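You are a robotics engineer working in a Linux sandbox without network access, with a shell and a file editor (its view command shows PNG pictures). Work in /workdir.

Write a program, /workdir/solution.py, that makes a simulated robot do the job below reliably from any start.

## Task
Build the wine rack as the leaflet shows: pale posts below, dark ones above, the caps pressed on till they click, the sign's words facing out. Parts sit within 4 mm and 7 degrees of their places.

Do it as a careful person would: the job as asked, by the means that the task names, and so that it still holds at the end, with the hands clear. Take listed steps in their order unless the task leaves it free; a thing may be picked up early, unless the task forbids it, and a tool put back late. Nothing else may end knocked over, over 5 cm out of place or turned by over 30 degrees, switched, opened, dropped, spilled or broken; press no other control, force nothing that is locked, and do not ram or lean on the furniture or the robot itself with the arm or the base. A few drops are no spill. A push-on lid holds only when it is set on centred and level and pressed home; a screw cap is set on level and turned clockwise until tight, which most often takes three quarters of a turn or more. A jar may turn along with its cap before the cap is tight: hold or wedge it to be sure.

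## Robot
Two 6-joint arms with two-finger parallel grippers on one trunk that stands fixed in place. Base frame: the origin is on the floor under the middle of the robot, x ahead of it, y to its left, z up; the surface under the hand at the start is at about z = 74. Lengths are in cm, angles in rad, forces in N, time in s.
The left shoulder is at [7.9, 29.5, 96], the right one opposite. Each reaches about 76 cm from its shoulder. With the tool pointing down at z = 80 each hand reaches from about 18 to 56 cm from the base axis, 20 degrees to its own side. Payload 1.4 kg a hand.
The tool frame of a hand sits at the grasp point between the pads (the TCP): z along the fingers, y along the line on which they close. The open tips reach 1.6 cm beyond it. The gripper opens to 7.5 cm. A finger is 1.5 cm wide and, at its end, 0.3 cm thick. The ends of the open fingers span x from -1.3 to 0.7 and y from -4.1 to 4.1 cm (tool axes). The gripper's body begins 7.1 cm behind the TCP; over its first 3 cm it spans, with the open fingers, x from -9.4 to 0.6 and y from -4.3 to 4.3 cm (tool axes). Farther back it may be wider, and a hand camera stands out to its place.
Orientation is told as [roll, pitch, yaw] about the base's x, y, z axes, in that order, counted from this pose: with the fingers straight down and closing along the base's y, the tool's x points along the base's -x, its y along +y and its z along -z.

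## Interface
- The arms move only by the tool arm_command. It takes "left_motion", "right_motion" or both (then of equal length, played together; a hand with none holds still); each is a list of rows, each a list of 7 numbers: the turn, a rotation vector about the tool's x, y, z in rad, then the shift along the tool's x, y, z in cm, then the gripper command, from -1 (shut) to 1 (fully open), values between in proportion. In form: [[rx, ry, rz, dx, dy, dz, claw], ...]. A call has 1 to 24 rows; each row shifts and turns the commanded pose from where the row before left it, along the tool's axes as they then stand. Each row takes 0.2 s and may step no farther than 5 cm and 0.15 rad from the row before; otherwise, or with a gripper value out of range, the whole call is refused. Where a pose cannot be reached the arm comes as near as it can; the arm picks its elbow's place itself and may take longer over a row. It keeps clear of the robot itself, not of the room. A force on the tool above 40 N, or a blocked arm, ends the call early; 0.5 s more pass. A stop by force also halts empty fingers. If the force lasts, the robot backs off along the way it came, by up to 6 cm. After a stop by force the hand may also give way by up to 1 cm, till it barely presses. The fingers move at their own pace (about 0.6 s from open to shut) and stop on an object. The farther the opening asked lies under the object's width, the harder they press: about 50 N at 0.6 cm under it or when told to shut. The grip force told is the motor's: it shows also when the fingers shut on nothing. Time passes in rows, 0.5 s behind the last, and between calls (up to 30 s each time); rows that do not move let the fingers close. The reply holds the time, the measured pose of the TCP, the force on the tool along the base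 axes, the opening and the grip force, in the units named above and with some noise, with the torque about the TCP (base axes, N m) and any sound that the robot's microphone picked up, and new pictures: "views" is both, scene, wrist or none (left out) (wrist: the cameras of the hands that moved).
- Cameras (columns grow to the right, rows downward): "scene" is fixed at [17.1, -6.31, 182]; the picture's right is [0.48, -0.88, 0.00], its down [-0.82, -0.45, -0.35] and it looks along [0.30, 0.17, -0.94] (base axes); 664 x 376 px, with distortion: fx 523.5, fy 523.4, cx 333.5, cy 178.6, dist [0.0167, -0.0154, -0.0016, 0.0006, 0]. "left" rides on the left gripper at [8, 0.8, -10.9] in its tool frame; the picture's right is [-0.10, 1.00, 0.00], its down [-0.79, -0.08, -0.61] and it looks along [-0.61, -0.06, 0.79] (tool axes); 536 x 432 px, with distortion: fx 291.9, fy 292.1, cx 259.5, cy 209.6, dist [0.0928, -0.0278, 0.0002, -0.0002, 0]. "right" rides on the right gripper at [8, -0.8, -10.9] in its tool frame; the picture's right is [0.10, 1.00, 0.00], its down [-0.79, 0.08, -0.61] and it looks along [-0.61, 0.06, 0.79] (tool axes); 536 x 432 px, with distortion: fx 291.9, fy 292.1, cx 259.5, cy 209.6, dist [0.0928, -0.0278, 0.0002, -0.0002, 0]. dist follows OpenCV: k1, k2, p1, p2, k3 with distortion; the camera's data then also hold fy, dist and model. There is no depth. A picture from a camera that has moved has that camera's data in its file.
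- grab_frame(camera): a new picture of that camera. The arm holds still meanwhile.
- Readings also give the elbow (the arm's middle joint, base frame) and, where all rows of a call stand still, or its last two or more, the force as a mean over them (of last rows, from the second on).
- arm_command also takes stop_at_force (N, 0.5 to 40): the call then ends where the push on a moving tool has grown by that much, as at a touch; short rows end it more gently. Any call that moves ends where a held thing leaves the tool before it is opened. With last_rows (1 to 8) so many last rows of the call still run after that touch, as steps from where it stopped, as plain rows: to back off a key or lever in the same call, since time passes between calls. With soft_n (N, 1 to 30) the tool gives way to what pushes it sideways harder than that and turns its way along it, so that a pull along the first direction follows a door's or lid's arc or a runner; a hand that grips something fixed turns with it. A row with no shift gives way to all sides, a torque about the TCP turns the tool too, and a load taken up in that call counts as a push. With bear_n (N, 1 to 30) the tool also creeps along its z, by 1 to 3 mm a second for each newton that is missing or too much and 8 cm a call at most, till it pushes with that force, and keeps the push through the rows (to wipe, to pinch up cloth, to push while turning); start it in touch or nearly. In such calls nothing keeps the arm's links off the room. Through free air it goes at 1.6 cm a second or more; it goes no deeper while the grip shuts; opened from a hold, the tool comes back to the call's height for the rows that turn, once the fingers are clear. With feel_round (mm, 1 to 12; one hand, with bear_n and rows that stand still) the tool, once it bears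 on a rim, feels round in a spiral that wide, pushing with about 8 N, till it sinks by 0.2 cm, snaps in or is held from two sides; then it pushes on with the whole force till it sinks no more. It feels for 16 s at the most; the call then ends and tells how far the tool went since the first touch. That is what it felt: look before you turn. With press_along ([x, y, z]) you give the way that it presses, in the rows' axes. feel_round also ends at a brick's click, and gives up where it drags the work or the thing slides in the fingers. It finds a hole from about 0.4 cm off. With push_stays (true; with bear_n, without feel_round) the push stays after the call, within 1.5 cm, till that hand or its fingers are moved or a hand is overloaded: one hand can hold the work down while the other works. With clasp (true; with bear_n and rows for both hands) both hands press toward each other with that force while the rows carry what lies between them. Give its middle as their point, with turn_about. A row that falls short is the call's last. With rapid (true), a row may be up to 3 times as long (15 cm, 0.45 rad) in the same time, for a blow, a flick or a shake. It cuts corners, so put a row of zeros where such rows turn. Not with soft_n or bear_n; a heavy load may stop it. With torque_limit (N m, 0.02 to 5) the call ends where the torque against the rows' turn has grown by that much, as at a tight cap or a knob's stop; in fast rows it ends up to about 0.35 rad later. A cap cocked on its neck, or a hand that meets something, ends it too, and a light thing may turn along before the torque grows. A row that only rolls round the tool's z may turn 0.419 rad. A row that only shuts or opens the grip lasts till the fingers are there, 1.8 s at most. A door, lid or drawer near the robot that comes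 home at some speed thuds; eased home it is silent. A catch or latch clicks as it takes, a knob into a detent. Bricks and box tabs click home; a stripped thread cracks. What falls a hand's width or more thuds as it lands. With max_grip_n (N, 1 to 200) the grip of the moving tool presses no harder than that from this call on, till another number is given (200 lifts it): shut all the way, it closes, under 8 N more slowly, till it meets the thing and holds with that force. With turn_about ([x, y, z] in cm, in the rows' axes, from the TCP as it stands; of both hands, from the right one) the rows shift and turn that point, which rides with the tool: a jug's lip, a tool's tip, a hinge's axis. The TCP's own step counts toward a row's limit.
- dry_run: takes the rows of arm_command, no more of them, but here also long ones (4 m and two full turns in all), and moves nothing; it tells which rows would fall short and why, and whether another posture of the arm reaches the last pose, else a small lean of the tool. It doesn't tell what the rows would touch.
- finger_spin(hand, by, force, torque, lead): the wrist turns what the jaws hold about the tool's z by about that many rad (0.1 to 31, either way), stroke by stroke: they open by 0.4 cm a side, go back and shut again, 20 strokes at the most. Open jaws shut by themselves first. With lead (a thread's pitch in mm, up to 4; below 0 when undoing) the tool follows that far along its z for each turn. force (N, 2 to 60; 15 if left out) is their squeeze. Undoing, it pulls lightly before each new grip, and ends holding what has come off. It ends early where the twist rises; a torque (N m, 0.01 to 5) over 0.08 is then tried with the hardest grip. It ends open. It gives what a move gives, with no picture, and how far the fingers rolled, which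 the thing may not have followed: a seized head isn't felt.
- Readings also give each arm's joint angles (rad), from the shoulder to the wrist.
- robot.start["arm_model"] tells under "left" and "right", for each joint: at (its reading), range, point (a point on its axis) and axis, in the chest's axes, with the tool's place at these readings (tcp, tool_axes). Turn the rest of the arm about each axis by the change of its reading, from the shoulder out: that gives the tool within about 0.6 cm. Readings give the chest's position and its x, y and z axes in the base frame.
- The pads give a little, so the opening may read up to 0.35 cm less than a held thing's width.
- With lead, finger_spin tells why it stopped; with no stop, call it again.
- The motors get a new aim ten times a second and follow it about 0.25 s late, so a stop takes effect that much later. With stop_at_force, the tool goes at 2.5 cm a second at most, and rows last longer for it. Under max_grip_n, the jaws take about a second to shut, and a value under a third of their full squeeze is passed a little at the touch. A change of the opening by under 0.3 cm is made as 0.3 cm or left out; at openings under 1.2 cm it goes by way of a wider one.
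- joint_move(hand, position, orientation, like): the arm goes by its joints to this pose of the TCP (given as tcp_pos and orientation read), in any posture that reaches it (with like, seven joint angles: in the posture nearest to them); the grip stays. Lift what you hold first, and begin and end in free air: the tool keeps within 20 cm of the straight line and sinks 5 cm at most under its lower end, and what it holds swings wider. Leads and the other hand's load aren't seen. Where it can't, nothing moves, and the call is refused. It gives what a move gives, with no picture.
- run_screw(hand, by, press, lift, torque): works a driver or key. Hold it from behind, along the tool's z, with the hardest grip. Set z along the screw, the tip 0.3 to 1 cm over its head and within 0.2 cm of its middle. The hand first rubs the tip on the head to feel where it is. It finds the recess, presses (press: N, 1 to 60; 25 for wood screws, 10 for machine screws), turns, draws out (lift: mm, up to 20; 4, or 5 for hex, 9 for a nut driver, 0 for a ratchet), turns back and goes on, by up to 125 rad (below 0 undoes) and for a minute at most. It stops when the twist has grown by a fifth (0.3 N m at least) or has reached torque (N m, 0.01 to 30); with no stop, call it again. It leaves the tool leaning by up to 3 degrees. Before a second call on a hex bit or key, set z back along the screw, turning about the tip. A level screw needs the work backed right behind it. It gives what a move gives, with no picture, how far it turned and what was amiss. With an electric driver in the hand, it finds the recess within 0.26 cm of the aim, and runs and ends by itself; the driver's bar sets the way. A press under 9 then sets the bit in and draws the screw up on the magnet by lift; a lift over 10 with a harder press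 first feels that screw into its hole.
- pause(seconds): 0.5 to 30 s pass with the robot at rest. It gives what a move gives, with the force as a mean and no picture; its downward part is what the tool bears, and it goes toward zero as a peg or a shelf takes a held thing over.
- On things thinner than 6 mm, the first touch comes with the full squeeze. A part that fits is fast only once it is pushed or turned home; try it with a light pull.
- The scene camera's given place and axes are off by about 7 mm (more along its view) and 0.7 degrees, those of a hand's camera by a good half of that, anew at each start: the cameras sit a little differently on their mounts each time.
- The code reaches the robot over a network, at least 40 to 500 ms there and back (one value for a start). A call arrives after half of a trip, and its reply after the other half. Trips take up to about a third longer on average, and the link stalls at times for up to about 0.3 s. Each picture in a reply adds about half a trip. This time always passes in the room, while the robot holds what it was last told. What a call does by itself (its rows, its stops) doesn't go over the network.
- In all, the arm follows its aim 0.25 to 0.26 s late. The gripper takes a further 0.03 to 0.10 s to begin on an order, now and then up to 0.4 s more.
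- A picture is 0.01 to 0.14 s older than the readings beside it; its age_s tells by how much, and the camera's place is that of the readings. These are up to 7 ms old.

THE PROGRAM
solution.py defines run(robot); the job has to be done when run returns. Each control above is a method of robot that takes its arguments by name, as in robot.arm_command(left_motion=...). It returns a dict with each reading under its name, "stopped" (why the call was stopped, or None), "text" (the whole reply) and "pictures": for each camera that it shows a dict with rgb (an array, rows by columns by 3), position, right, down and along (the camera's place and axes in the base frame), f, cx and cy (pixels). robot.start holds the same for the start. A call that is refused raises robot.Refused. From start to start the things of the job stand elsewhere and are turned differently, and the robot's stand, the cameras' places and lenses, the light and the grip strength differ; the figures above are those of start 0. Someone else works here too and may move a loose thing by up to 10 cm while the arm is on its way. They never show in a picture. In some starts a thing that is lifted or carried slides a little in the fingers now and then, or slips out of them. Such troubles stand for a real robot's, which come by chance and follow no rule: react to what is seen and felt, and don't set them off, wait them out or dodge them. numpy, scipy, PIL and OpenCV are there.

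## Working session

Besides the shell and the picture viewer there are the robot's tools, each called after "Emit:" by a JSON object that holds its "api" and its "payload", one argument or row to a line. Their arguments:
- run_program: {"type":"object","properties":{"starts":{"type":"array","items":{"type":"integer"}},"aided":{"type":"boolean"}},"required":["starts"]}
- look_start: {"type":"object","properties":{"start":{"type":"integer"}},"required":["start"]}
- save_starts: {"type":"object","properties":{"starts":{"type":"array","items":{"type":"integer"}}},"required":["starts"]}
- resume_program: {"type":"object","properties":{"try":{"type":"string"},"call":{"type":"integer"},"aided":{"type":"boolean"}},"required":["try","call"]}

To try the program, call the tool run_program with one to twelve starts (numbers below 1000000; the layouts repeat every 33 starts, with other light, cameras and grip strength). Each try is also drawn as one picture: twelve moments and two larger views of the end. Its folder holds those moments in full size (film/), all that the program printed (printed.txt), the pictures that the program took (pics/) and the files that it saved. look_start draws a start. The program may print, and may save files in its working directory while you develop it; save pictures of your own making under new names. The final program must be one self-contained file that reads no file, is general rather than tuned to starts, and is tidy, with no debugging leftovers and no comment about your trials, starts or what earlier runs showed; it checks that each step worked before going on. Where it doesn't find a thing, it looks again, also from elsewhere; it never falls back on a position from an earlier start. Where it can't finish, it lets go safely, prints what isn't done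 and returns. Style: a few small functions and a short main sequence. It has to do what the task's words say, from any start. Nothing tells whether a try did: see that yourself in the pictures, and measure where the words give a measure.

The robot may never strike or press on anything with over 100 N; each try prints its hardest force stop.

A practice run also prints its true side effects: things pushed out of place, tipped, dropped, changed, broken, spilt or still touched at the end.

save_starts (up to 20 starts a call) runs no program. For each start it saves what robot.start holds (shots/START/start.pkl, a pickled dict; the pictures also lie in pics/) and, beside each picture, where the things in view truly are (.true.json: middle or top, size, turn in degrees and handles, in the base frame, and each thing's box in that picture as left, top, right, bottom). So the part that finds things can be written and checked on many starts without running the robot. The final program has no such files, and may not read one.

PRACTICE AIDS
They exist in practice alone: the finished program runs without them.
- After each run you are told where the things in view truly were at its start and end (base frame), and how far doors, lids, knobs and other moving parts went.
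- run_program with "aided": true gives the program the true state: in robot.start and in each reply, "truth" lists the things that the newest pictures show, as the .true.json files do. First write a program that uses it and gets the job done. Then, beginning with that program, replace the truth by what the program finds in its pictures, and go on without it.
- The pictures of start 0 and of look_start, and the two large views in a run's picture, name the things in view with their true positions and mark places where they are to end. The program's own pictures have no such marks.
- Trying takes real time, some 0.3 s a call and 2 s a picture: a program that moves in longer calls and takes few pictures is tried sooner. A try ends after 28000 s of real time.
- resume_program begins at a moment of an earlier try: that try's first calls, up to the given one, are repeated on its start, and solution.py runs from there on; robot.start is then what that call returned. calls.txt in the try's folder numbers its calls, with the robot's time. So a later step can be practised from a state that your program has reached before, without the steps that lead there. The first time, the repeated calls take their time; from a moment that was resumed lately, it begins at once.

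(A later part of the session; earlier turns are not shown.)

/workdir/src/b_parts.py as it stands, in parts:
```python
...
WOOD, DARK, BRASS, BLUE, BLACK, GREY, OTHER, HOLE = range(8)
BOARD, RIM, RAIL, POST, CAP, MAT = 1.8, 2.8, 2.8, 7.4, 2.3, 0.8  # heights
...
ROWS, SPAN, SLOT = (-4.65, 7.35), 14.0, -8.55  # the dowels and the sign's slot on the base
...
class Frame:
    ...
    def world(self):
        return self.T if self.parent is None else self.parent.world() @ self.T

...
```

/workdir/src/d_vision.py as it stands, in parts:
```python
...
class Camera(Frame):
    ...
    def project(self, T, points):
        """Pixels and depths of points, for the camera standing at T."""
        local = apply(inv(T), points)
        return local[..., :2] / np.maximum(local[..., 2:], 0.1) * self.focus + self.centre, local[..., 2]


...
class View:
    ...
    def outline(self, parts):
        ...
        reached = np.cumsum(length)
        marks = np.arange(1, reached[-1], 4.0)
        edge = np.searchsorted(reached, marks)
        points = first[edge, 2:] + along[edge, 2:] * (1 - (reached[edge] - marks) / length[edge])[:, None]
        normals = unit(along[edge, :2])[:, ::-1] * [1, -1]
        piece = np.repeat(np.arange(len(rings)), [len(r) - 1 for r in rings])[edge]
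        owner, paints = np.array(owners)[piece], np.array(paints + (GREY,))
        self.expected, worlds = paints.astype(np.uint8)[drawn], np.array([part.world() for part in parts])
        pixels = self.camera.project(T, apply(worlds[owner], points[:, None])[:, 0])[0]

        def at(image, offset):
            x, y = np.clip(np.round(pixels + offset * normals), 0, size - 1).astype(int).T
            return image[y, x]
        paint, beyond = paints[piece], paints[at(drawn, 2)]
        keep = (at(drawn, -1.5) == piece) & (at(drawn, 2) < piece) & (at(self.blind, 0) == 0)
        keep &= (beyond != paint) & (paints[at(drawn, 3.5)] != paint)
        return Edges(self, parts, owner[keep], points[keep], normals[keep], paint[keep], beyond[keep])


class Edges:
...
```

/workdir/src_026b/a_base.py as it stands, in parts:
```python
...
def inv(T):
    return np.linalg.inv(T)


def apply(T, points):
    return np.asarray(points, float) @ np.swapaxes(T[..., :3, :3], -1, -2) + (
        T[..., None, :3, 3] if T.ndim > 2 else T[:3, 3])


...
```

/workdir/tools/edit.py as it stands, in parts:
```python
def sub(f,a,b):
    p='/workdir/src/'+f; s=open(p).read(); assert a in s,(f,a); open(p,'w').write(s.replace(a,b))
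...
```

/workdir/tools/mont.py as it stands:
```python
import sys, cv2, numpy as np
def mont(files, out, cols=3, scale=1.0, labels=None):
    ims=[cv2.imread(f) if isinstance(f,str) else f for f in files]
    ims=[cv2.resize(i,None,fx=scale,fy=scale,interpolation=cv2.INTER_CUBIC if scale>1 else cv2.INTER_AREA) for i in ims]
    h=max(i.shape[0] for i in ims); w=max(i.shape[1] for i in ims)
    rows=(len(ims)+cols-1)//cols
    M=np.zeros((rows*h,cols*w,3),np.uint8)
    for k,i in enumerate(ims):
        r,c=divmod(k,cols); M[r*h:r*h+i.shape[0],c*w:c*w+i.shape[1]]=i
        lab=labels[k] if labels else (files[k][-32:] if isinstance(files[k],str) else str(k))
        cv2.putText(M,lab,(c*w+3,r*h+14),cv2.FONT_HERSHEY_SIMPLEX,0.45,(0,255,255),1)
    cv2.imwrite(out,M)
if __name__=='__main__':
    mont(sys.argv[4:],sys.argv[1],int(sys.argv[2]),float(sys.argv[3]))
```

```bash
cd /workdir; cat src/k_skills.py
```

```text
# ---------------------------------------------------------------- picking up and setting down

IN_HAND = np.array([0.25, 0.02, 0.25, 0.006, 0.04, 0.006])  # doubt about a held part, in the tool's axes
SEATED = np.array([0.05, 0.05, 0.03, 0.003, 0.003, 0.003])


class Seat:
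    """Where a part belongs: on one or two of the corners' dowels at a level, or in the slot."""

    def __init__(self, rig, kind, corners=(), level=0):
        self.rig, self.kind, self.corners, self.level = rig, kind, corners, level
        self.part, self.wanted = None, None

    def __str__(self):
        return f"the {self.kind}" + "".join(f" at {corner}" for corner in self.corners[:1]) + f" of level {self.level + 1}"

    def posts(self):
        return [self.rig.posts.get((corner, self.level - 1)) for corner in self.corners]

    def local(self):
        if not self.corners:
            return shift(0, SLOT, BOARD)
        feet = np.array([apply(post.T, (0, 0, POST)) if post else (*corner, BOARD + self.level * (RAIL + POST))
                         for corner, post in zip(self.corners, self.posts())])
        if self.kind != "rail":
            return shift(*feet[0]) @ shift(z=RAIL)
        return flat(*feet.mean(0), np.arctan2(*(feet[1] - feet[0])[1::-1]))

    def pose(self):
        return self.rig.base.world() @ self.local()

    def holds(self, part, slack=0.42):
        """Whether a part is down in this seat, or no more than so far above it."""
        miss = min((offsets(part, self, self.pose() @ turn) for turn in HANDLING[self.kind].turns), key=lambda m: norm(m).max())
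        upright = part.world()[2, 2] > 0.99
        return upright and norm(miss[:, :2]).max() < 0.65 and np.abs(miss[:, 2]).max() < slack

    def receive(self, part):
        """Enters a part as sitting here."""
        turn = min(HANDLING[self.kind].turns, key=lambda turn: abs(wrap(heading(self.pose() @ turn) - heading(part.world()))))
        part.parent, part.T, part.fallen, self.part = self.rig.base, self.local() @ turn, False, part
        self.rig.scene.doubt(part, SEATED)
        for post in self.posts():
            (post or self.rig.base).under.append(part)
        if "post" in self.kind:
            self.rig.posts[self.corners[0], self.level] = part

    def marks(self):
        """The points of the part, in its own frame, that have to meet the seat."""
        half = {"rail": SPAN, "sign": 3.5}.get(self.kind, 0.0)
        return np.array([(-half, 0, 0), (half, 0, 0)])

    def entry(self, end):
        """The part's poses, from its seat, right over it, just caught, and on the way in."""
        depth = DEPTH[self.kind]
        if self.kind != "sign":
            return [shift(z=depth + 0.4), shift(z=depth - 1.35)]
        # the slot has no lead-in: one corner goes first, and then along the slot to its end
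        return [shift(end * x, 0, depth + z) @ pose(turn=(0, end * tilt, 0)) @ shift(-end * 3.5)
                for x, z, tilt in ((2.7, 0.35, 0.17), (2.7, -1.05, 0.17), (4.0, -1.0, 0.17), (3.9, -1.15, 0))]


def park(rig, arm):
    rig.move(arm, arm.parked, 0.0)


def make_room(rig, arm, *stops):
    """Parks the other arm if it is near the way through these joint angles."""
    other, way = rig.other(arm), np.vstack([np.linspace(a, b, 6) for a, b in zip((arm.q, *stops), stops)])
    if Space(arm, [], [], other.coarse(other.q)).gaps(*arm.spheres(way[1:])).min() < 6:
        park(rig, other)


def check(rig, part, *arms):
    """Looks at a part anew, and makes sure that it is where it is thought to be."""
    rig.scene.shake(part, 0.3)
    if not is_seen(share(rig.look(*arms, at=part), part), part.kind) and part.parent is None:
        mislay(rig, part)
        raise Trouble(f"the {part.kind} is not where it was")


def check_rack(rig, tally):
    """Makes sure that some pictures have shown the rack where it is thought to be."""
    expected, hits = counts(tally, rig.base)
    if expected > 120 and hits < 0.27 * expected:
        mislay(rig, rig.base)
        raise Trouble("the rack is not where it was")


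def close_in(rig, arm, part, hold):
    """Takes a close look at a part and brings the open fingers to this pose on it."""
    for _ in range(3):
        check(rig, part, *(rig.arms if part.parent else [arm]))
        T = part.world() @ hold
        if norm(twist(inv(T) @ arm.world())[:2]) < 1.3:
            break
        rig.glide(arm, T @ shift(z=-BACK), learn=0.7)
    for _ in range(3):
        rig.glide(arm, T @ shift(z=-BACK + 0.5), T @ shift(z=-BACK + 1.3), learn=0.9)
        if abs((inv(T) @ arm.world())[1, 3]) < 0.45:
            break
    rig.glide(arm, T)
    if norm(T[:3, 3] - arm.world()[:3, 3]) > 1.3:
        raise Trouble(f"the fingers do not get around the {part.kind}")


def pick(rig, arm, part, handling, G, way, q):
    """Takes a part up, from where it lies or from the other hand."""
    other = rig.other(arm)
    rig.move(arm, arm.solve(part.world() @ way @ G @ shift(z=-BACK), q)[0], handling.opening)
    close_in(rig, arm, part, way @ G @ shift(z=handling.sink))
    rig.set_fingers(0.0, arm)
    log("gripped", part.kind, arm.gap, twist(inv(part.world() @ way @ G) @ arm.world()))  # dev
    if abs(arm.gap - handling.width + 0.1) > 0.35:
        if other.load is not part:
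            mislay(rig, part)
        raise Trouble(f"the grip on the {part.kind} failed")
    arm.load, arm.grip.T, part.parent, part.T = part, np.eye(4), arm.grip, inv(G)
    rig.scene.doubt(arm.grip, IN_HAND)
    rig.scene.doubt(part, np.zeros(6))
    if other.load is part:
        return let_go(rig, other)
    rig.glide(arm, shift(z=3.5) @ arm.world(), learn=0.7)
    rig.lift_clear(arm)


def tool_at(arm, T):
    """The tool's pose that holds its load at this pose."""
    return T @ inv(arm.grip.T @ arm.load.T)


def offsets(part, seat, T):
    """By how much the part's marks miss those of a part at this pose."""
    return apply(part.world(), seat.marks()) - apply(T, seat.marks())


def let_go(rig, arm):
    arm.load = None
    rig.set_fingers(min(7.5, arm.gap + 1.7), arm)
    rig.withdraw(arm, back=6.5)


def catch(rig, arm, seat, turn):
    """Lines the load up over its seat by the pictures of both hands, and tries till it goes a little way on."""
    part = arm.load
    over, caught, *onward = min(map(seat.entry, (-1, 1)), key=lambda entry: as_held(
        rig, arm, seat.pose() @ np.array(entry) @ turn, 1)[0].clip(0, 20).sum())

    def hover(aside, within):
        T = seat.pose() @ aside @ over @ turn
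        rig.hover(arm, tool_at(arm, T), apply(T, seat.marks()), within)
    hover(shift(z=0.5), 1.0)
    for attempt in range(10):
        angle, rings = (attempt * np.pi, attempt % 5) if part.kind == "sign" else (attempt * 2.4, attempt)
        aside = shift(*0.09 * np.sqrt(rings) * np.array([np.sin(angle), np.cos(angle)]))
        for _ in range(3):
            before = offsets(part, seat, seat.pose() @ turn)
            rig.scene.loosen(arm.grip, 0.4 * IN_HAND)
            tally = rig.look(*rig.arms, at=part)
            check_rack(rig, tally)
            log("look: change", offsets(part, seat, seat.pose() @ turn) - before, "share", share(tally, part), "grip", twist(arm.grip.T))  # dev
            change = np.abs(offsets(part, seat, seat.pose() @ turn) - before).max()
            if change > 5:
                raise Trouble(f"the {part.kind} is held otherwise than was thought")
            hover(aside, 0.07)
            if change < 0.12:
                break
        T = seat.pose() @ aside @ caught @ turn
        log("hover", offsets(part, seat, T))  # dev
        rig.glide(arm, tool_at(arm, T), pace=0.4)
        rig.scene.drift(arm, 0.3)
        log("PROBE", part.kind, attempt, offsets(part, seat, T), twist(aside)[:2])  # dev
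        if offsets(part, seat, T)[:, 2].max() < 0.5 * (over[2, 3] - caught[2, 3]) - 0.15:
            return rig.glide(arm, *(tool_at(arm, seat.pose() @ step @ turn) for step in onward + [shift(z=-0.1)]), pace=0.6)
    raise Trouble(f"the {part.kind} does not go on")


def press_home(rig, arm):
    """Presses a cap on, harder each time, and tells whether it has clicked; other parts only get a touch."""
    for force in (18, 25, 33) if arm.load.kind == "cap" else (3,):
        rig.press(arm, force)
        log("push", force, arm.force, rig.sounds)  # dev
        if arm.load.kind == "cap" and ("snap" in rig.sounds or "click" in rig.sounds):
            return True
    return False


def put_on(rig, arm, seat, turn, q):
    part, depth, watcher = arm.load, DEPTH[arm.load.kind], rig.other(arm)
    for post in seat.posts():
        (post or rig.base).under.append(part)
    over, reached = arm.solve(np.array([tool_at(arm, shift(z=depth + z) @ seat.pose() @ turn) for z in (2.2, 1.7, 1.2)]), q)
    rig.move(arm, over[np.argmax(reached & np.isfinite(arm.strain(over)) | [False, False, True])])
    rig.move(watcher, viewpoint(rig, watcher, apply(shift(z=depth) @ seat.pose(), seat.marks()), heading(arm.world()))[1], 0.0)
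    for _ in range(3):
        rig.sounds = ""
        catch(rig, arm, seat, turn)
        clicked = press_home(rig, arm)
        rig.scene.loosen(arm.grip, IN_HAND)
        rig.scene.drift(arm, 1.0)
        tally = rig.look(*rig.arms, at=part)
        miss = offsets(part, seat, seat.pose() @ turn)
        log("SEATED?", miss, "share", share(tally, part), "click" * clicked, "grip", twist(arm.grip.T))  # dev
        if clicked or part.kind != "cap" and seat.holds(part):
            seat.receive(part)
            return let_go(rig, arm)
        if part.kind != "cap" and seat.holds(part, 0.6 * depth):
            set_down(rig, part, part.world(), 0.1)
            rig.scene.loosen(part, [0, 0, 0.6, 0, 0.04 * (part.kind == "rail"), 0])
            let_go(rig, arm)
            return check(rig, part, *rig.arms)
        rig.withdraw(arm, up=max(0.5, depth + 0.8 - miss[:, 2].min()))
    raise Trouble(f"the {part.kind} does not go on")


def put_down(rig, arm, T, q):
    """Lowers the load onto the table, to this pose."""
    part = arm.load
    rig.move(arm, arm.solve(tool_at(arm, shift(z=3) @ T), q)[0])
    rig.look(arm, at=part)
    rig.hover(arm, tool_at(arm, shift(z=0.8) @ T), T[None, :3, 3], 0.3)
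    rig.glide(arm, tool_at(arm, shift(z=-0.3) @ T), pace=0.5)
    set_down(rig, part, flat(*part.world()[:2, 3], T[2, 3], heading(part.world())) if T[2, 2] > 0.999 else T, 0.3)
    let_go(rig, arm)


def carry(rig, part, goal, taking, leaving):
    """Takes a part to a seat or a spot with the best arm and grasp."""
    costs = taking.cost + leaving.cost
    choice = np.unravel_index(costs.argmin(), costs.shape)
    arm, (way, q_take), (turn, q_leave) = rig.arms[choice[0]], taking.of(choice), leaving.of(choice)
    log("CARRY", part.kind, part.world()[:3, 3], "to", (goal.pose() if isinstance(goal, Seat) else goal)[:3, 3], arm.side, "grasp", choice[1], "way", taking.best[choice], "cost", taking.cost[choice], leaving.cost[choice])  # dev
    make_room(rig, arm, q_take, q_leave)
    pick(rig, arm, part, taking.handling, taking.handling.grasps[choice[1]], way, q_take)
    if isinstance(goal, Seat):
        put_on(rig, arm, goal, turn, q_leave)
    else:
        put_down(rig, arm, goal @ turn, q_leave)
        check(rig, part, arm)


def loose(rig, kind):
    return [part for part in rig.scene.parts if part.kind == kind and part.parent is None]


def stage(rig, part, spots, onward=None, among=None):
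    """Carries a part to the best of the first few spots from which it can later be taken on, if there is one."""
    taking, options = Grips(rig, part, part.T, True), []
    for T in spots if np.isfinite(taking.cost).any() else []:
        now = Grips(rig, part, T, False)
        later = Grips(rig, part, T, False, among) if among else now
        cost = (taking.cost + now.cost).min() + (later.cost + (onward or later).cost).min()
        options += [(cost, T, now)] if np.isfinite(cost) else []
        if len(options) == 4:
            break
    if options:
        _, T, now = min(options, key=lambda option: option[0])
        carry(rig, part, T, taking, now)
    return bool(options)


def lies(part):
    """The poses, from a spot, in which a held part can be put down: upright, so that it tips upright, or lying."""
    options = [pointing((0, 0, 0), 0, lean) @ part.T for lean in np.radians(np.arange(-38, 47, 7))]
    tipping = sorted((T for T in options if T[2, 2] > 0.88 and part.kind == "cap"), key=lambda T: -T[2, 2])
    lying = min(options[1:-1], key=lambda T: abs(T[2, 2]) if part.kind == "cap" else np.ptp(apply(T, part.shape.points)[:, 2]))
    return [np.eye(4)] + [shift(*-apply(T, part.shape.middle)[:2], -apply(T, part.shape.points)[:, 2].min()) @ T
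                          for T in tipping[:3] + [lying]]


def set_aside(rig, arm):
    """Puts what a hand holds on a free spot, upright if the grasp allows it, and a cap at least so that it can be righted."""
    part = arm.load
    for margin, lie in itertools.product((2.5, 1.2), lies(part)):
        spots = thinned(free_spots(rig, part, margin=margin), (34, arm.pivots[0, 1] / 1.5), 40)
        poses = np.array([spot @ turn @ lie for spot in spots for turn in HANDLING[part.kind].turns])
        costs, q = as_held(rig, arm, poses, 3) if spots else (np.inf, None)
        if np.min(costs) == np.inf:
            continue
        best = np.argsort(costs + np.linspace(0, 2, len(costs)))[:min(200, np.isfinite(costs).sum())]
        if part.kind == "cap" and lie[2, 2] < 0.8:
            grasps = np.concatenate([RIGHTING.grasps, flat(0, 0, 0, np.pi) @ RIGHTING.grasps])
            onward = [stances(rig.workspace(hand), poses[best], grasps, RIGHTING.opening + 1, 3.5)[0] for hand in rig.arms]
            best = best[np.argsort(costs[best] + np.min(onward + np.tile(RIGHTING.costs, 2)[:, None], (0, 1), initial=50))]
        log("ASIDE", part.kind, poses[best[0], :2, 3], "tilt", np.degrees(np.arccos(lie[2, 2])), poses[best[0], :3, 2])  # dev
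        make_room(rig, arm, q[best[0]])
        put_down(rig, arm, poses[best[0]], q[best[0]])
        return mislay(rig, part)
    raise Trouble(f"there is no room to put the {part.kind} down")


def wishes(rig, part, seat):
    """For each arm, what each grasp is worth to it when it takes a part over."""
    return np.minimum(Grips(rig, part, seat.pose(), False).cost, 15 + HANDLING[part.kind].costs)


def deliver(rig, arm, seat):
    """Puts the load on its seat; if the grasp does not allow that, it hands the load over or puts it down."""
    part, handling, taker = arm.load, HANDLING[seat.kind], rig.other(arm)
    costs, q = as_held(rig, arm, seat.pose() @ handling.turns, DEPTH[part.kind] + 1.2)
    log("DELIVER", part.kind, arm.side, costs.min())  # dev
    if costs.min() < (5 * (part.kind != "cap") if part.fallen else np.inf):
        make_room(rig, arm, q[costs.argmin()])
        return put_on(rig, arm, seat, handling.turns[costs.argmin()], q[costs.argmin()])
    plan = part.kind != "cap" and meeting(rig, arm, part, arm.grip.T @ part.T, arm.gap, wishes(rig, part, seat)[rig.arms.index(taker)])
    if not plan:
        return set_aside(rig, arm)
    q_giver, q_taker, turn, G = plan
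    park(rig, taker)
    rig.move(arm, q_giver)
    pick(rig, taker, part, handling, G, turn, q_taker)
    part.fallen = False


def salvage(rig, part, seat=None, tight=False):
    """Picks a part up, however it lies, if there is a grasp from which it can be taken on."""
    options, wanted = [], wishes(rig, part, seat) if part.kind != "cap" else np.zeros((2, 1))
    for handling in [HANDLING[part.kind]] + (FALLEN[part.kind] if part.fallen else []):
        taking = Grips(rig, part, part.T, True, handling=handling.tight() if tight else handling)
        leaving = taking.cost + np.inf if part.kind == "cap" else Grips(rig, part, seat.pose(), False, handling=handling).cost
        costs = taking.cost + np.where(leaving < 5, leaving, 6 + (wanted.min(1)[::-1, None] > 14) * 4)
        options += [(costs[choice], leaving[choice] < 5, taking, choice) for choice in zip(*np.nonzero(costs < np.inf))]
    for cost, direct, taking, choice in sorted(options, key=lambda option: option[0])[:8]:
        arm, G, (way, q) = rig.arms[choice[0]], taking.handling.grasps[choice[1]], taking.of(choice)
        if direct or part.kind == "cap" or meeting(rig, arm, part, inv(G), taking.handling.width, wanted[1 - choice[0]]):
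            log("SALVAGE", part.kind, arm.side, taking.handling.width, choice[1], cost, direct, len(options), "tight" * tight)  # dev
            park(rig, rig.other(arm))
            pick(rig, arm, part, taking.handling, G, way, q)
            return True
    return not tight and salvage(rig, part, seat, True)


def pushes(rig, part):
    """Ways to push a part along the table: how open the place is that it gets to, and where the push begins and ends."""
    spheres, (front, right, left) = filling(part.kind), rig.edges
    points, radii = apply(part.T, spheres[:, :3]), spheres[:, 3] / 1.2
    others = Space(None, rig.fixed[1:], [other for other in rig.scene.parts if other is not part])
    for angle in np.arange(16) * np.pi / 8:
        way = np.array([np.cos(angle), np.sin(angle), 0])
        swept = points + np.arange(9)[:, None, None] * way
        gaps, (x, y, _) = others.gaps(swept, radii).min(-1), swept.mean(1).T
        inside = (x > min(x[0], front + 5) - 0.1) & (y > min(y[0], right + 7) - 0.1) & (y < max(y[0], left - 7) + 0.1)
        far = np.logical_and.accumulate(inside & (gaps > min(gaps[0], 0) - 0.3)).sum() - 1
        offset = points - points.mean(0)
        rear = (offset @ way + 1.5 * np.abs(np.cross(offset, way)[:, 2])).argmin()
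        start = points[rear] - (1.2 * radii[rear] + 1.0) * way
        start[2] = max(start[2] - 0.4, TABLE + 0.45)
        if far > 2 and all(norm(part.T[:3, 3] + far * way - place) > 3 for place in part.pushed_from):
            handy = min(abs(norm(arm.pivots[0, :2] - (x[far], y[far])) - 38) for arm in rig.arms)
            yield min(gaps[far], 7) + far / 4 - max(handy - 8, 0) / 2, start, start + (far + 1) * way


def nudge(rig, part):
    """Pushes a part that cannot be gripped toward the open with the shut fingertips, if that can be done."""
    tips = np.array([pointing((0, 0, 0), *np.radians([yaw, lean])) @ shift(z=-FINGERTIP[2])
                     for yaw in range(-150, 181, 30) for lean in (-25, 0, 22, 42)])
    options = []
    for (gain, start, end), arm in itertools.product(pushes(rig, part), rig.arms):
        costs, q = stances(rig.workspace(arm), shift(*start)[None], tips, 0.0, 1, -0.15)
        costs += stances(rig.workspace(arm, part), np.array([shift(*(start + end) / 2), shift(*end)]), tips, 0.0, 1, -0.15)[0].max(1, keepdims=True)
        costs = costs[:, 0] / 3 - gain + rig.whim(1)
        options.append((costs.min(), arm, q[costs.argmin(), 0], tips[costs.argmin()], start, end))
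    if len(part.pushed_from) > 3 or not any(option[0] < np.inf for option in options):
        return False
    cost, arm, q, tip, start, end = min(options, key=lambda option: option[0])
    log("NUDGE", part.kind, arm.side, start, end, cost)  # dev
    park(rig, rig.other(arm))
    rig.move(arm, arm.solve(shift(*start) @ tip @ shift(z=-BACK), q)[0], 0.0)
    close_in(rig, arm, part, inv(part.T) @ shift(*start) @ tip)
    mislay(rig, part)
    part.pushed_from.append(part.T[:3, 3])
    part.T = shift(*(end - start)) @ part.T
    rig.glide(arm, shift(*(end - start)) @ arm.world(), pace=0.5)
    rig.withdraw(arm, back=6.5)
    return True


def fetch(rig, seat):
    """Takes a part straight to its seat, or else into a hand or to a spot from which it can be taken there."""
    parts = sorted(loose(rig, seat.kind), key=lambda part: part.T[0, 3])
    if any(salvage(rig, part, seat) or nudge(rig, part) for part in parts if part.fallen):
        return
    if all(part.fallen for part in parts):
        for part in parts:
            mislay(rig, part)
        raise Trouble(f"no {seat.kind} can be reached")
    parts = [part for part in parts if not part.fallen][:1 if seat.kind == "rail" and rig.troubles < 2 else 6]
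    takings = {part: Grips(rig, part, part.T, True) for part in parts}
    leaving = Grips(rig, parts[0], seat.pose(), False)
    part = min(parts, key=lambda part: (takings[part].cost + leaving.cost).min() + 5 * (part is not seat.wanted))
    if np.isfinite(takings[part].cost + leaving.cost).any():
        return carry(rig, part, seat, takings[part], leaving)
    part = min(parts, key=lambda part: takings[part].cost.min())
    spots = thinned(free_spots(rig, part), (32, (part.T[1, 3] + seat.pose()[1, 3]) / 2), 60)
    if not (stage(rig, part, spots, leaving) or salvage(rig, part, seat) or nudge(rig, part)):
        raise Trouble(f"there is no way to bring the {part.kind} to its seat")


def bring(rig, seat):
    """Takes a part one stage nearer to its seat, and tells whether the seat is filled."""
    holders = [arm for arm in rig.arms if arm.load]
    seated = [part for part in loose(rig, seat.kind) if seat.holds(part) and seat.kind != "cap"]
    if seated:
        seat.receive(seated[0])
    elif holders:
        deliver(rig, holders[0], seat)
    elif not rig.arranged and not rig.base.under:
        arrange(rig)
    elif not seat.part:
        fetch(rig, seat)
    return seat.part is not None
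```

```bash
cd /workdir; cat src/h_rig.py src/z_main.py; cat tools/t39.py tools/t40.py
```

```text
# ---------------------------------------------------------------- moving and looking


class Rig:
    """The robot with all that is known of it and of the table."""

    def __init__(self, robot):
        self.robot, self.reply, self.sounds, self.seen = robot, robot.start, "", []
        self.arms = [Arm(side, robot.start) for side in ("left", "right")]
        self.base, self.steps, self.posts, self.stuck = Part("base", np.eye(4)), [], {}, []
        self.troubles, self.chance = 0, np.random.default_rng(0)
        self.forget()

    def forget(self):
        """Begins with nothing known of the table and of the arms' errors."""
        self.scene, self.edges, self.missing, self.arranged = Scene(), None, [], False
        self.fixed = [block((15, 200), (-200, 200), (0, TABLE + 15))]
        for arm in self.arms:
            arm.errors = np.zeros(len(ARM_DOUBT))
            self.scene.doubt(arm, ARM_DOUBT)
            self.scene.doubt(arm.camera, [0.3] * 3 + [0.006] * 3)

    def whim(self, shape):
        """Costs by chance that grow with each trouble, so that a step is not tried the same way again."""
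        return self.chance.random(shape) * max(0, self.troubles - 1)

    def other(self, arm):
        return self.arms[arm is self.arms[0]]

    def unknown(self):
        """The room in which the lost parts most likely are."""
        return [rod(11, (0, TABLE + part.shape.points[:, 2].max()), *part.T[:2, 3]) for part in self.missing if part.T[0, 3]]

    def space(self, arm):
        """All that is in an arm's way now."""
        other = self.other(arm)
        parts = [part for part in self.scene.parts if part is not arm.load]
        return Space(arm, TRUNK + self.fixed + self.unknown(), parts, other.coarse(other.q))

    def workspace(self, arm, without=None, parts=None):
        """What is in an arm's way while it works on a part, the other arm being parked."""
        other = self.other(arm)
        parts = [part for part in parts or self.scene.parts if part not in (arm.load, without)]
        return Space(arm, TRUNK + self.fixed[:2], parts, other.coarse(other.parked)[::2])

    def take(self, reply):
        self.reply = reply
        for arm in self.arms:
            before = arm.q
            arm.read(reply)
            if np.abs(arm.q - before).max() > 5e-4:
                self.scene.drift(arm, norm(arm.q - before))

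    def play(self, paths, rest=1, **options):
        """Leads arms through lists of joint angles, and lets them rest for some rows."""
        plans = {arm: arm.rows(path) for arm, path in paths.items()}
        count = max(len(rows) for rows, _ in plans.values()) + rest
        motions = {arm.side + "_motion": (rows + [[0.0] * 6 + rows[-1][6:]] * count)[:count]
                   for arm, (rows, _) in plans.items()}
        for first in range(0, count, 24):
            try:
                reply = self.robot.arm_command(**{hand: rows[first:first + 24] for hand, rows in motions.items()}, **options)
            except self.robot.Refused as refusal:
                self.halt(refusal)
            self.take(reply)
            self.sounds += " ".join(line for line in reply["text"].splitlines() if line.startswith("heard"))
            if reply["stopped"]:
                self.halt(reply["stopped"])
            if "out of reach" in reply["text"]:
                miss = max(norm(arm.chain(path[-1])[0][:3, 3] - arm.reading[:3, 3]) for arm, path in paths.items())
                for arm in paths:
                    arm.guard += 0.7 * (miss > 1.5 and "robot's body" in reply["text"])
                return self.halt("a pose was out of reach" if miss > 1.5 else None)
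        for arm, path in paths.items():
            arm.aim = path[-1]
        return reply

    def halt(self, trouble):
        """A motion has ended early: the arms go on from where they are."""
        for arm in self.arms:
            arm.aim, arm.astray = arm.q, True
        if trouble:
            raise Trouble(trouble)

    def align(self, arm):
        """Commands an arm's aim outright, for rows only tell steps from a command that a stop has changed."""
        T, arm.astray = arm.chain(arm.aim)[0] @ DOWN, False
        angles = Rot.from_matrix(T[:3, :3]).as_euler("xyz")
        try:
            self.take(self.robot.joint_move(hand=arm.side, position=T[:3, 3].tolist(), orientation=angles.tolist(),
                                            like=np.insert(arm.aim, 2, 0).tolist()))
            log("aligned", arm.side, np.degrees(arm.q - arm.aim))  # dev
        except self.robot.Refused as refusal:
            raise Trouble(refusal)

    def move(self, arm, q, opening=None):
        """Goes to these joint angles around all that is in the way; the fingers open first or close last."""
        arm.opening = max(arm.opening, opening or 0.0)
        way = self.space(arm).route(q)
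        log("move", arm.side, len(way), arm.true_chain(q)[0][:3, 3])  # dev
        self.play({arm: arm.led([stop for stop in way for _ in range(2)])})
        miss = twist(inv(arm.world()) @ arm.true_chain(q)[0])
        if norm(miss[:3]) > 3 or norm(miss[3:]) > 0.12:
            self.halt(f"the {arm.side} arm did not get where it was sent")
        if arm.astray:
            self.align(arm)
        if opening is not None and opening < arm.opening:
            self.set_fingers(opening, arm)

    def follow(self, arm, path, learn=0.0):
        """Goes through joint angles close by; in free air it can learn how far the joints trail."""
        self.play({arm: arm.led(path)})
        arm.bias = np.clip(arm.bias + learn * (path[-1] - arm.q), -0.03, 0.03)
        log("   ", arm.side[0], len(path), "miss", arm.world()[:3, 3] - arm.true_chain(path[-1])[0][:3, 3], np.degrees(arm.q - path[-1]), arm.sense.astype(int), np.degrees(arm.bias) if learn else arm.force)  # dev

    def glide(self, arm, *poses, pace=1.2, learn=0.0):
        """Takes the tool straight from pose to pose."""
        path = []
        for start, end in zip((arm.world(), *poses), poses):
            step = twist(inv(start) @ end)
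            count = int(max(norm(step[:3]) / pace, norm(step[3:]) / 0.06)) + 1
            path += [start @ pose(*np.split(step * (i + 1) / count, 2)) for i in range(count)]
        self.follow(arm, arm.reach(path), learn)

    def hover(self, arm, T, points, within):
        """Comes down to a pose till these points of its load are in place, all joints sliding as they will below it."""
        for learn in (1.0, 0.7, 0.5, 0.5):
            back, q = arm.reach([shift(z=0.5) @ T, T])
            back -= 0.6 * FRICTION * np.sign(q - back + 3e-4 * arm.sense)
            self.follow(arm, [back, back, (back + q) / 2, q], learn)
            if norm((apply(arm.world() @ inv(T), points) - points) * [1, 1, 0.2]).max() < within:
                break

    def press(self, arm, force):
        """Pushes straight down for a moment."""
        lead = arm.yielding(arm.q, [0, 0, -force])
        self.play({arm: [arm.aim + part * lead for part in (0.4, 0.7, 1, 1, 1, 1, 0.6, 0.3, 0)]})

    def withdraw(self, arm, up=0.0, back=0.0):
        """Takes the tool up and back along its fingers, as far as it reaches with ease."""
        steps = [shift(z=t * up) @ arm.world() @ shift(z=-t * back) for t in np.linspace(0, 1, int(max(up, back) / 1.3) + 2)[1:]]
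        q, reached = arm.solve(np.array(steps), arm.q)
        path = list(q[np.logical_and.accumulate(reached & np.isfinite(arm.strain(q)))])
        if path:
            self.follow(arm, path)

    def lift_clear(self, arm):
        """Raises a load till it touches nothing."""
        for _ in range(4):
            space = self.workspace(arm)
            if space.gaps(*space.body(arm.q)).min() < 0.2:
                self.withdraw(arm, up=2)

    def relax(self, *arms):
        """Takes the strain out of the joints."""
        self.play({arm: [arm.q + arm.bias] for arm in arms}, rest=0)

    def set_fingers(self, opening, *arms):
        for arm in arms:
            arm.opening = opening
        self.play({arm: [arm.aim] for arm in arms}, rest=1)

    def shoot(self, *arms):
        """A reply with the pictures of these hands."""
        return self.play({arm: [arm.aim] for arm in arms}, rest=0, views="wrist")

    def views(self, reply):
        return [View(arm, reply, self.other(arm)) for arm in self.arms if arm.side in reply["pictures"]]

    def look(self, *arms, at=None):
        """Takes pictures and fits the estimate to them, with an eye on one part."""
        self.seen = self.views(self.shoot(*arms))
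        tally = self.scene.refit(self.seen, at)
        log("refit", self.scene.trials) if len(self.scene.trials) > 1 and np.argmax(self.scene.trials) else None  # dev
        (expected, hits), place = counts(tally, self.base), self.base.T[:3, 3]
        if expected > 150 and hits < 0.55 * expected and self.base not in self.missing:
            tally = self.scene.seek(self.seen, self.base, tally, sorted(itertools.product(range(-9, 10, 3), repeat=2), key=norm))
        if at and at.kind == "rail" and share(tally, at) < 0.78:
            tally = self.scene.seek(self.seen, at, tally, [(-SCALLOP, 0), (SCALLOP, 0)])
        snap(self, tally)  # dev
        if norm(self.base.T[:3, 3] - place) > 1.2:
            self.arranged = False
            raise Trouble("the rack has been moved")
        return tally
# ---------------------------------------------------------------- the job


def leaflet(rig):
    """The seats in the leaflet's order, step by step."""
    steps = [[Seat(rig, "sign")]]
    for level, kind in enumerate(("pale post", "dark post", "cap")):
        steps.append([Seat(rig, "rail", ((-SPAN, y), (SPAN, y)), level) for y in ROWS])
        steps.append([Seat(rig, kind, (corner,), level) for corner in CORNERS])
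    return steps


def prepare(rig):
    """Finds the parts, and lays them out so that the hands reach them all."""
    if RESUME: return  # dev
    for step in (survey, right_caps, arrange):
        persist(rig, step)


def build(rig):
    """Fills the seats, in each step the far ones first."""
    for step in rig.steps:
        if step[0].kind == "rail":
            persist(rig, right_caps)
            persist(rig, deal_caps)
        for seat in sorted(step, key=lambda seat: -norm(seat.pose()[:2, 3] - (6, -20))):
            checkpoint(rig)  # dev
            persist(rig, bring, seat)


def look_over(rig):
    """Looks from two sides at the parts that nothing holds down; a seat whose part does not show counts as empty."""
    seats = rig.steps[0] + rig.steps[-2] + rig.steps[-1]
    tally = fit_each(rig, inspect(rig, np.array([seat.pose()[:3, 3] for seat in seats]), 2))
    log("LOOKED", [(seat.kind[0], *tally.get(seat.part, (0, 0))) for seat in seats if share(tally, seat.part) < 0.5])  # dev
    for seat in seats:
        seat.part = None if is_gone(tally, seat.part) else seat.part


def retire(rig):
    """Puts down what the hands still hold, and takes them clear of the rack."""
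    with contextlib.suppress(Trouble):
        free_hands(rig)
    for arm in rig.arms:
        with contextlib.suppress(Trouble):
            if arm.load:
                set_aside(rig, arm)
                park(rig, arm)
    rig.look(*rig.arms)  # dev


def run(robot):
    robot = Recorder(robot)  # dev
    rig = Rig(robot)
    rig.steps = leaflet(rig)
    rig = resumed(RESUME) if RESUME else rig  # dev
    try:
        prepare(rig)
        build(rig)
        look_over(rig)
    except Trouble as trouble:
        print("Stopped:", trouble)
    retire(rig)
    empty = [str(seat) for seat in sum(rig.steps, []) if not seat.part]
    print("Not done: " + ", ".join(empty) if empty else "The rack is built.")
import sys; sys.path.insert(0,'/workdir/tools')
from state import *
import re
for run in sys.argv[1:]:
    ns=[e[0] for e in looks(run)]; L=load(run,False); seen=False
    for line in open(f'/workdir/runs/{run}/mylog.txt'):
        if 'CARRY' in line: seen='CARRY sign' in line
        if seen and 'SEATED?' in line:
            n=int(line[1:].split()[0]); rig=rebuild(run,ns[ns.index(n)-1]); rig.steps=leaflet(rig); seat=rig.steps[0][0]
            r=L[n]; r['pictures']={c:{**p,'rgb':cv2.imread(f'/workdir/runs/{run}/'+p['file'])[...,::-1].copy()} for c,p in r['pics'].items()}
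            arm=next(a for a in rig.arms if a.load); rig.take(r); rig.scene.loosen(arm.grip,IN_HAND); rig.scene.drift(arm,1.0)
            t=rig.scene.refit(rig.views(r),arm.load)
            print(run,n,[x['centre'][2] for x in r['truth'] if x['name']=='slate sign'],offsets(arm.load,seat,seat.pose())[:,2],round(share(t,arm.load),2),len(rig.scene.trials),seat.holds(arm.load))
import sys; sys.path.insert(0,'/workdir/tools')
from state import *
ims=[];labs=[]
for a in sys.argv[1:]:
    run,n=a.split(':'); n=int(n)
    ns=[e[0] for e in looks(run)]; L=load(run,False)
    rig=rebuild(run,ns[ns.index(n)-1]); rig.steps=leaflet(rig); seat=rig.steps[0][0]
    r=L[n]; r['pictures']={c:{**p,'rgb':cv2.imread(f'/workdir/runs/{run}/'+p['file'])[...,::-1].copy()} for c,p in r['pics'].items()}
    arm=next(a for a in rig.arms if a.load); rig.take(r); rig.scene.loosen(arm.grip,IN_HAND); rig.scene.drift(arm,1.0)
    views=rig.views(r); t=rig.scene.refit(views,arm.load); t=rig.scene.fit(views)
    for v in sorted(views,key=lambda v:v.camera.parent is arm):
        px,d=v.camera.project(v.T,apply(arm.load.world(),[0,0,2.])); R=int(min(6*292/d,110)); z=160/R
        im=cv2.resize(np.clip(v.rgb[...,::-1]*1.6,0,255).astype(np.uint8),None,fx=z,fy=z,interpolation=cv2.INTER_CUBIC); e=v.edges
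        own=np.array([e.parts[o] is arm.load for o in e.owner])
        for q,m,g in zip(e.place()[0][own],e.misses()[0][own],e.good[own]): cv2.circle(im,tuple(np.round((q+.5)*z-.5).astype(int).tolist()),2,(255,0,0) if not g else (0,255,0) if abs(m)<1.5 else (0,0,255),-1)
        x,y=(px*z).astype(int); ims.append(cv2.copyMakeBorder(im,160,160,160,160,0)[y:y+320,x:x+320]); labs.append(a[-10:]+' %.2f'%offsets(arm.load,seat,seat.pose())[0,2])
mont(ims,'/workdir/view/a.png',4,1,labs)
```

```bash
cd /workdir; cat tools/edit.py; cat tools/state.py; cat tools/zoom.py; ls runs | tail -20; grep -n "SEATED" runs/030_start42/mylog.txt | head; grep -n "SEATED" runs/030_start36/mylog.txt | head -5
```

```text
def sub(f,a,b):
    p='/workdir/src/'+f; s=open(p).read(); assert a in s,(f,a); open(p,'w').write(s.replace(a,b))
def cut(f,a,b,new):
    p='/workdir/src/'+f; s=open(p).read(); i=s.index(a); j=s.index(b,i) if b else len(s); open(p,'w').write(s[:i]+new+s[j:])
import sys; sys.path.insert(0,'/workdir/tools')
from lib import *
import lib,types
def rebuild(run,n):
    """a rig as it was after the look of call n"""
    L=load(run,False); d=f'/workdir/runs/{run}/'
    def pics(r): r['pictures']={c:{**p,'rgb':cv2.imread(d+p['file'])[...,::-1].copy()} for c,p in r['pics'].items()}; return r
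    rig=Rig(types.SimpleNamespace(start=pics(L[0])))
    tour=[pics(r) for r in L[1:22] if len(r['pics'])==2][:6]
    for a in rig.arms: a.camera.balance([r['pictures'][a.side] for r in tour])
    with open(d+'est.pkl','rb') as f:
        while True:
            m,parts,arms=pickle.load(f)
            if m==n: break
    r=pics(next(x for x in L if x['n']==n)); rig.take(r)
    for a,(e,T,b) in zip(rig.arms,arms):
        a.errors,a.camera.T=e,T; rig.scene.doubt(a,ARM_DOUBT*np.r_[[.03]*6,[1]*6,[.03]*12]); rig.scene.doubt(a.camera,[.03]*3+[.001]*3)
    for k,T,st,t in sorted(parts,key=lambda p:p[0]!='base'):
        p=rig.base if k=='base' else Part(k,T); set_down(rig,p,T,.1)
        if st=='seated': p.parent,p.T=rig.base,inv(rig.base.T)@T; rig.scene.doubt(p,SEATED)
        if st=='held':
            a=min(rig.arms,key=lambda a:norm(a.world()[:3,3]-T[:3,3])); a.load=p; p.parent,p.T=a.grip,inv(a.world())@T; rig.scene.doubt(a.grip,.4*IN_HAND); rig.scene.doubt(p,np.zeros(6))
    for p in rig.scene.parts:
        if p is rig.base or p.parent is rig.base: p.under=[o for o in rig.scene.parts if o is not p and o.parent is not None and o.world()[2,3]>p.world()[2,3]]
    rig.seen=rig.views(r); rig.edges=(18,-50,70); rig.fixed=room(rig.edges)
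    return rig
def looks(run):
    with open(f'/workdir/runs/{run}/est.pkl','rb') as f:
        while True:
            try: yield pickle.load(f)
            except EOFError: return
# zoom.py run n:side:x:y[:r] ...  -> crops of raw picture and overlay
import sys,cv2,numpy as np,glob
sys.path.insert(0,'/workdir/tools')
from mont import mont
run=sys.argv[1]; ims=[]; labs=[]
for a in sys.argv[2:]:
    f=a.split(':'); n=int(f[0]); side={'l':'left','r':'right'}[f[1][0]]
    name=f'/workdir/runs/{run}/my{n:03d}_{side}.png' if f[1].endswith('w') else f'/workdir/runs/{run}/fit{n:03d}_{side}.jpg'
    im=cv2.imread(name)
    if f[1].endswith('w'): im=np.clip(im*1.3,0,255).astype(np.uint8)
    if len(f)>2:
        x,y=int(f[2]),int(f[3]); r=int(f[4]) if len(f)>4 else 70
        im=cv2.copyMakeBorder(im,r,r,r,r,0)[y:y+2*r,x:x+2*r]; im=cv2.resize(im,(432,432),interpolation=cv2.INTER_CUBIC)
    ims.append(im); labs.append(a)
mont(ims,'/workdir/view/a.png',min(len(ims),3 if len(ims)!=4 else 2),1,labs)
027_start34
027_start46
027_start50
027_start57
028_start35
028_start38
028_start40
028_start49
029_start38
029_start41
029_start44
029_start45
029_start47
029_start48
029_start49
029_start51
030_start36
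030_start42
030_start43
030_start48
70:[63 171s] SEATED? [[0.05 0.09 0.91] [0.05 0.06 0.91]] share 0.61  grip [-0.61 -0.   -0.42  0.    0.02 -0.  ]
90:[79 202s] SEATED? [[0.06 0.07 0.89] [0.06 0.06 0.93]] share 0.66  grip [-0.64 -0.01 -0.44  0.    0.02 -0.  ]
108:[93 228s] SEATED? [[0.04 0.08 0.91] [0.04 0.06 0.93]] share 0.64  grip [-0.65 -0.01 -0.47  0.    0.03 -0.  ]
77:[74 208s] SEATED? [[ 0.    0.07  0.57] [-0.    0.03  0.66]] share 0.68  grip [-0.73  0.01 -0.24 -0.    0.    0.  ]
94:[89 239s] SEATED? [[0.07 0.12 0.93] [0.07 0.1  0.86]] share 0.68  grip [-0.31  0.02  0.23 -0.01 -0.    0.  ]
105:[98 257s] SEATED? [[0.3  0.09 0.87] [0.3  0.04 0.88]] share 0.67  grip [-0.31  0.02  0.25 -0.01  0.01  0.  ]
125:[114 292s] SEATED? [[0.17 0.11 0.93] [0.16 0.05 0.81]] share 0.68  grip [-0.32  0.02  0.21 -0.    0.01  0.  ]
141:[127 318s] SEATED? [[-0.17  0.08  0.81] [-0.17  0.08  0.84]] share 0.63  grip [-0.83  0.01 -0.46 -0.   -0.01  0.  ]
```

```bash
cd /workdir; python3 - <<'E'
import sys; sys.path.insert(0,'tools')
from edit import *
sub('d_vision.py','''        pixels = self.camera.project(T, apply(worlds[owner], points[:, None])[:, 0])[0]
''','''        places = apply(worlds[owner], points[:, None])[:, 0]
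        pixels = self.camera.project(T, places)[0]
''')
sub('d_vision.py','''        keep &= (beyond != paint) & (paints[at(drawn, 3.5)] != paint)
''','''        keep &= (beyond != paint) & (paints[at(drawn, 3.5)] != paint)
        for base in (part for part in parts if part.kind == "base"):  # the slot hides the sign's foot
            keep &= (paint != BLACK) | (np.abs(apply(inv(base.world()), places) - (0, SLOT, BOARD)) > (4.5, 0.8, 1.3)).any(1)
''')
E
cat tools/lib.py | head -30; python3 tools/t40.py 030_start42:63 030_start42:79 030_start36:74 030_start36:89 029_start45:112 030_start36:127
```

```text
import glob,pickle,sys,os,time,json
for _f in sorted(glob.glob('/workdir/src/*.py')): exec(compile(open(_f).read(),_f,'exec'))
def log(*a): print(*a)
sys.path.insert(0,'/workdir/tools')
from mont import mont
np.set_printoptions(precision=2,suppress=True,linewidth=170)
def load(run,pics=True):
    d=f'/workdir/runs/{run}'; L=[]
    with open(d+'/log.pkl','rb') as f:
        while True:
            try: n,name,kw,r=pickle.load(f)
            except EOFError: break
            r['pictures']={c:{**p,'rgb':cv2.imread(d+'/'+p['file'])[...,::-1].copy()} for c,p in r['pics'].items()} if pics else {}
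            r.update(n=n,call=name,kw=kw); L.append(r)
    return L
def start(s): return pickle.load(open(f'/workdir/shots/{s}/start.pkl','rb'))
def draw(v,z=1,gain=1.3):
    im=cv2.resize(np.clip(v.rgb[...,::-1]*gain,0,255).astype(np.uint8),None,fx=z,fy=z,interpolation=cv2.INTER_CUBIC)
    e=getattr(v,'edges',None)
    if e is not None:
        px=e.place()[0]; m=e.misses()[0]
        for q,d,g in zip(px,m,e.good): cv2.circle(im,tuple(np.round((q+.5)*z-.5).astype(int).tolist()),1,(255,0,0) if not g else (0,255,0) if abs(d)<1 else (0,0,255),-1)
    return im
KIND={'rack base':'base','scalloped rail':'rail','pale post':'pale post','dark post':'dark post','slate sign':'sign','brass cap':'cap'}
def truths(L):
    T={}
    for d in L:
        for t in d.get('truth') or []:
            if t['name'] in KIND: T[(t['name'],tuple(np.round(t['centre'][:2])))]=(KIND[t['name']],flat(*t['centre'][:2],t['foot_top_z'][0],np.radians(t['yaw'])))
    return list(T.values())
```

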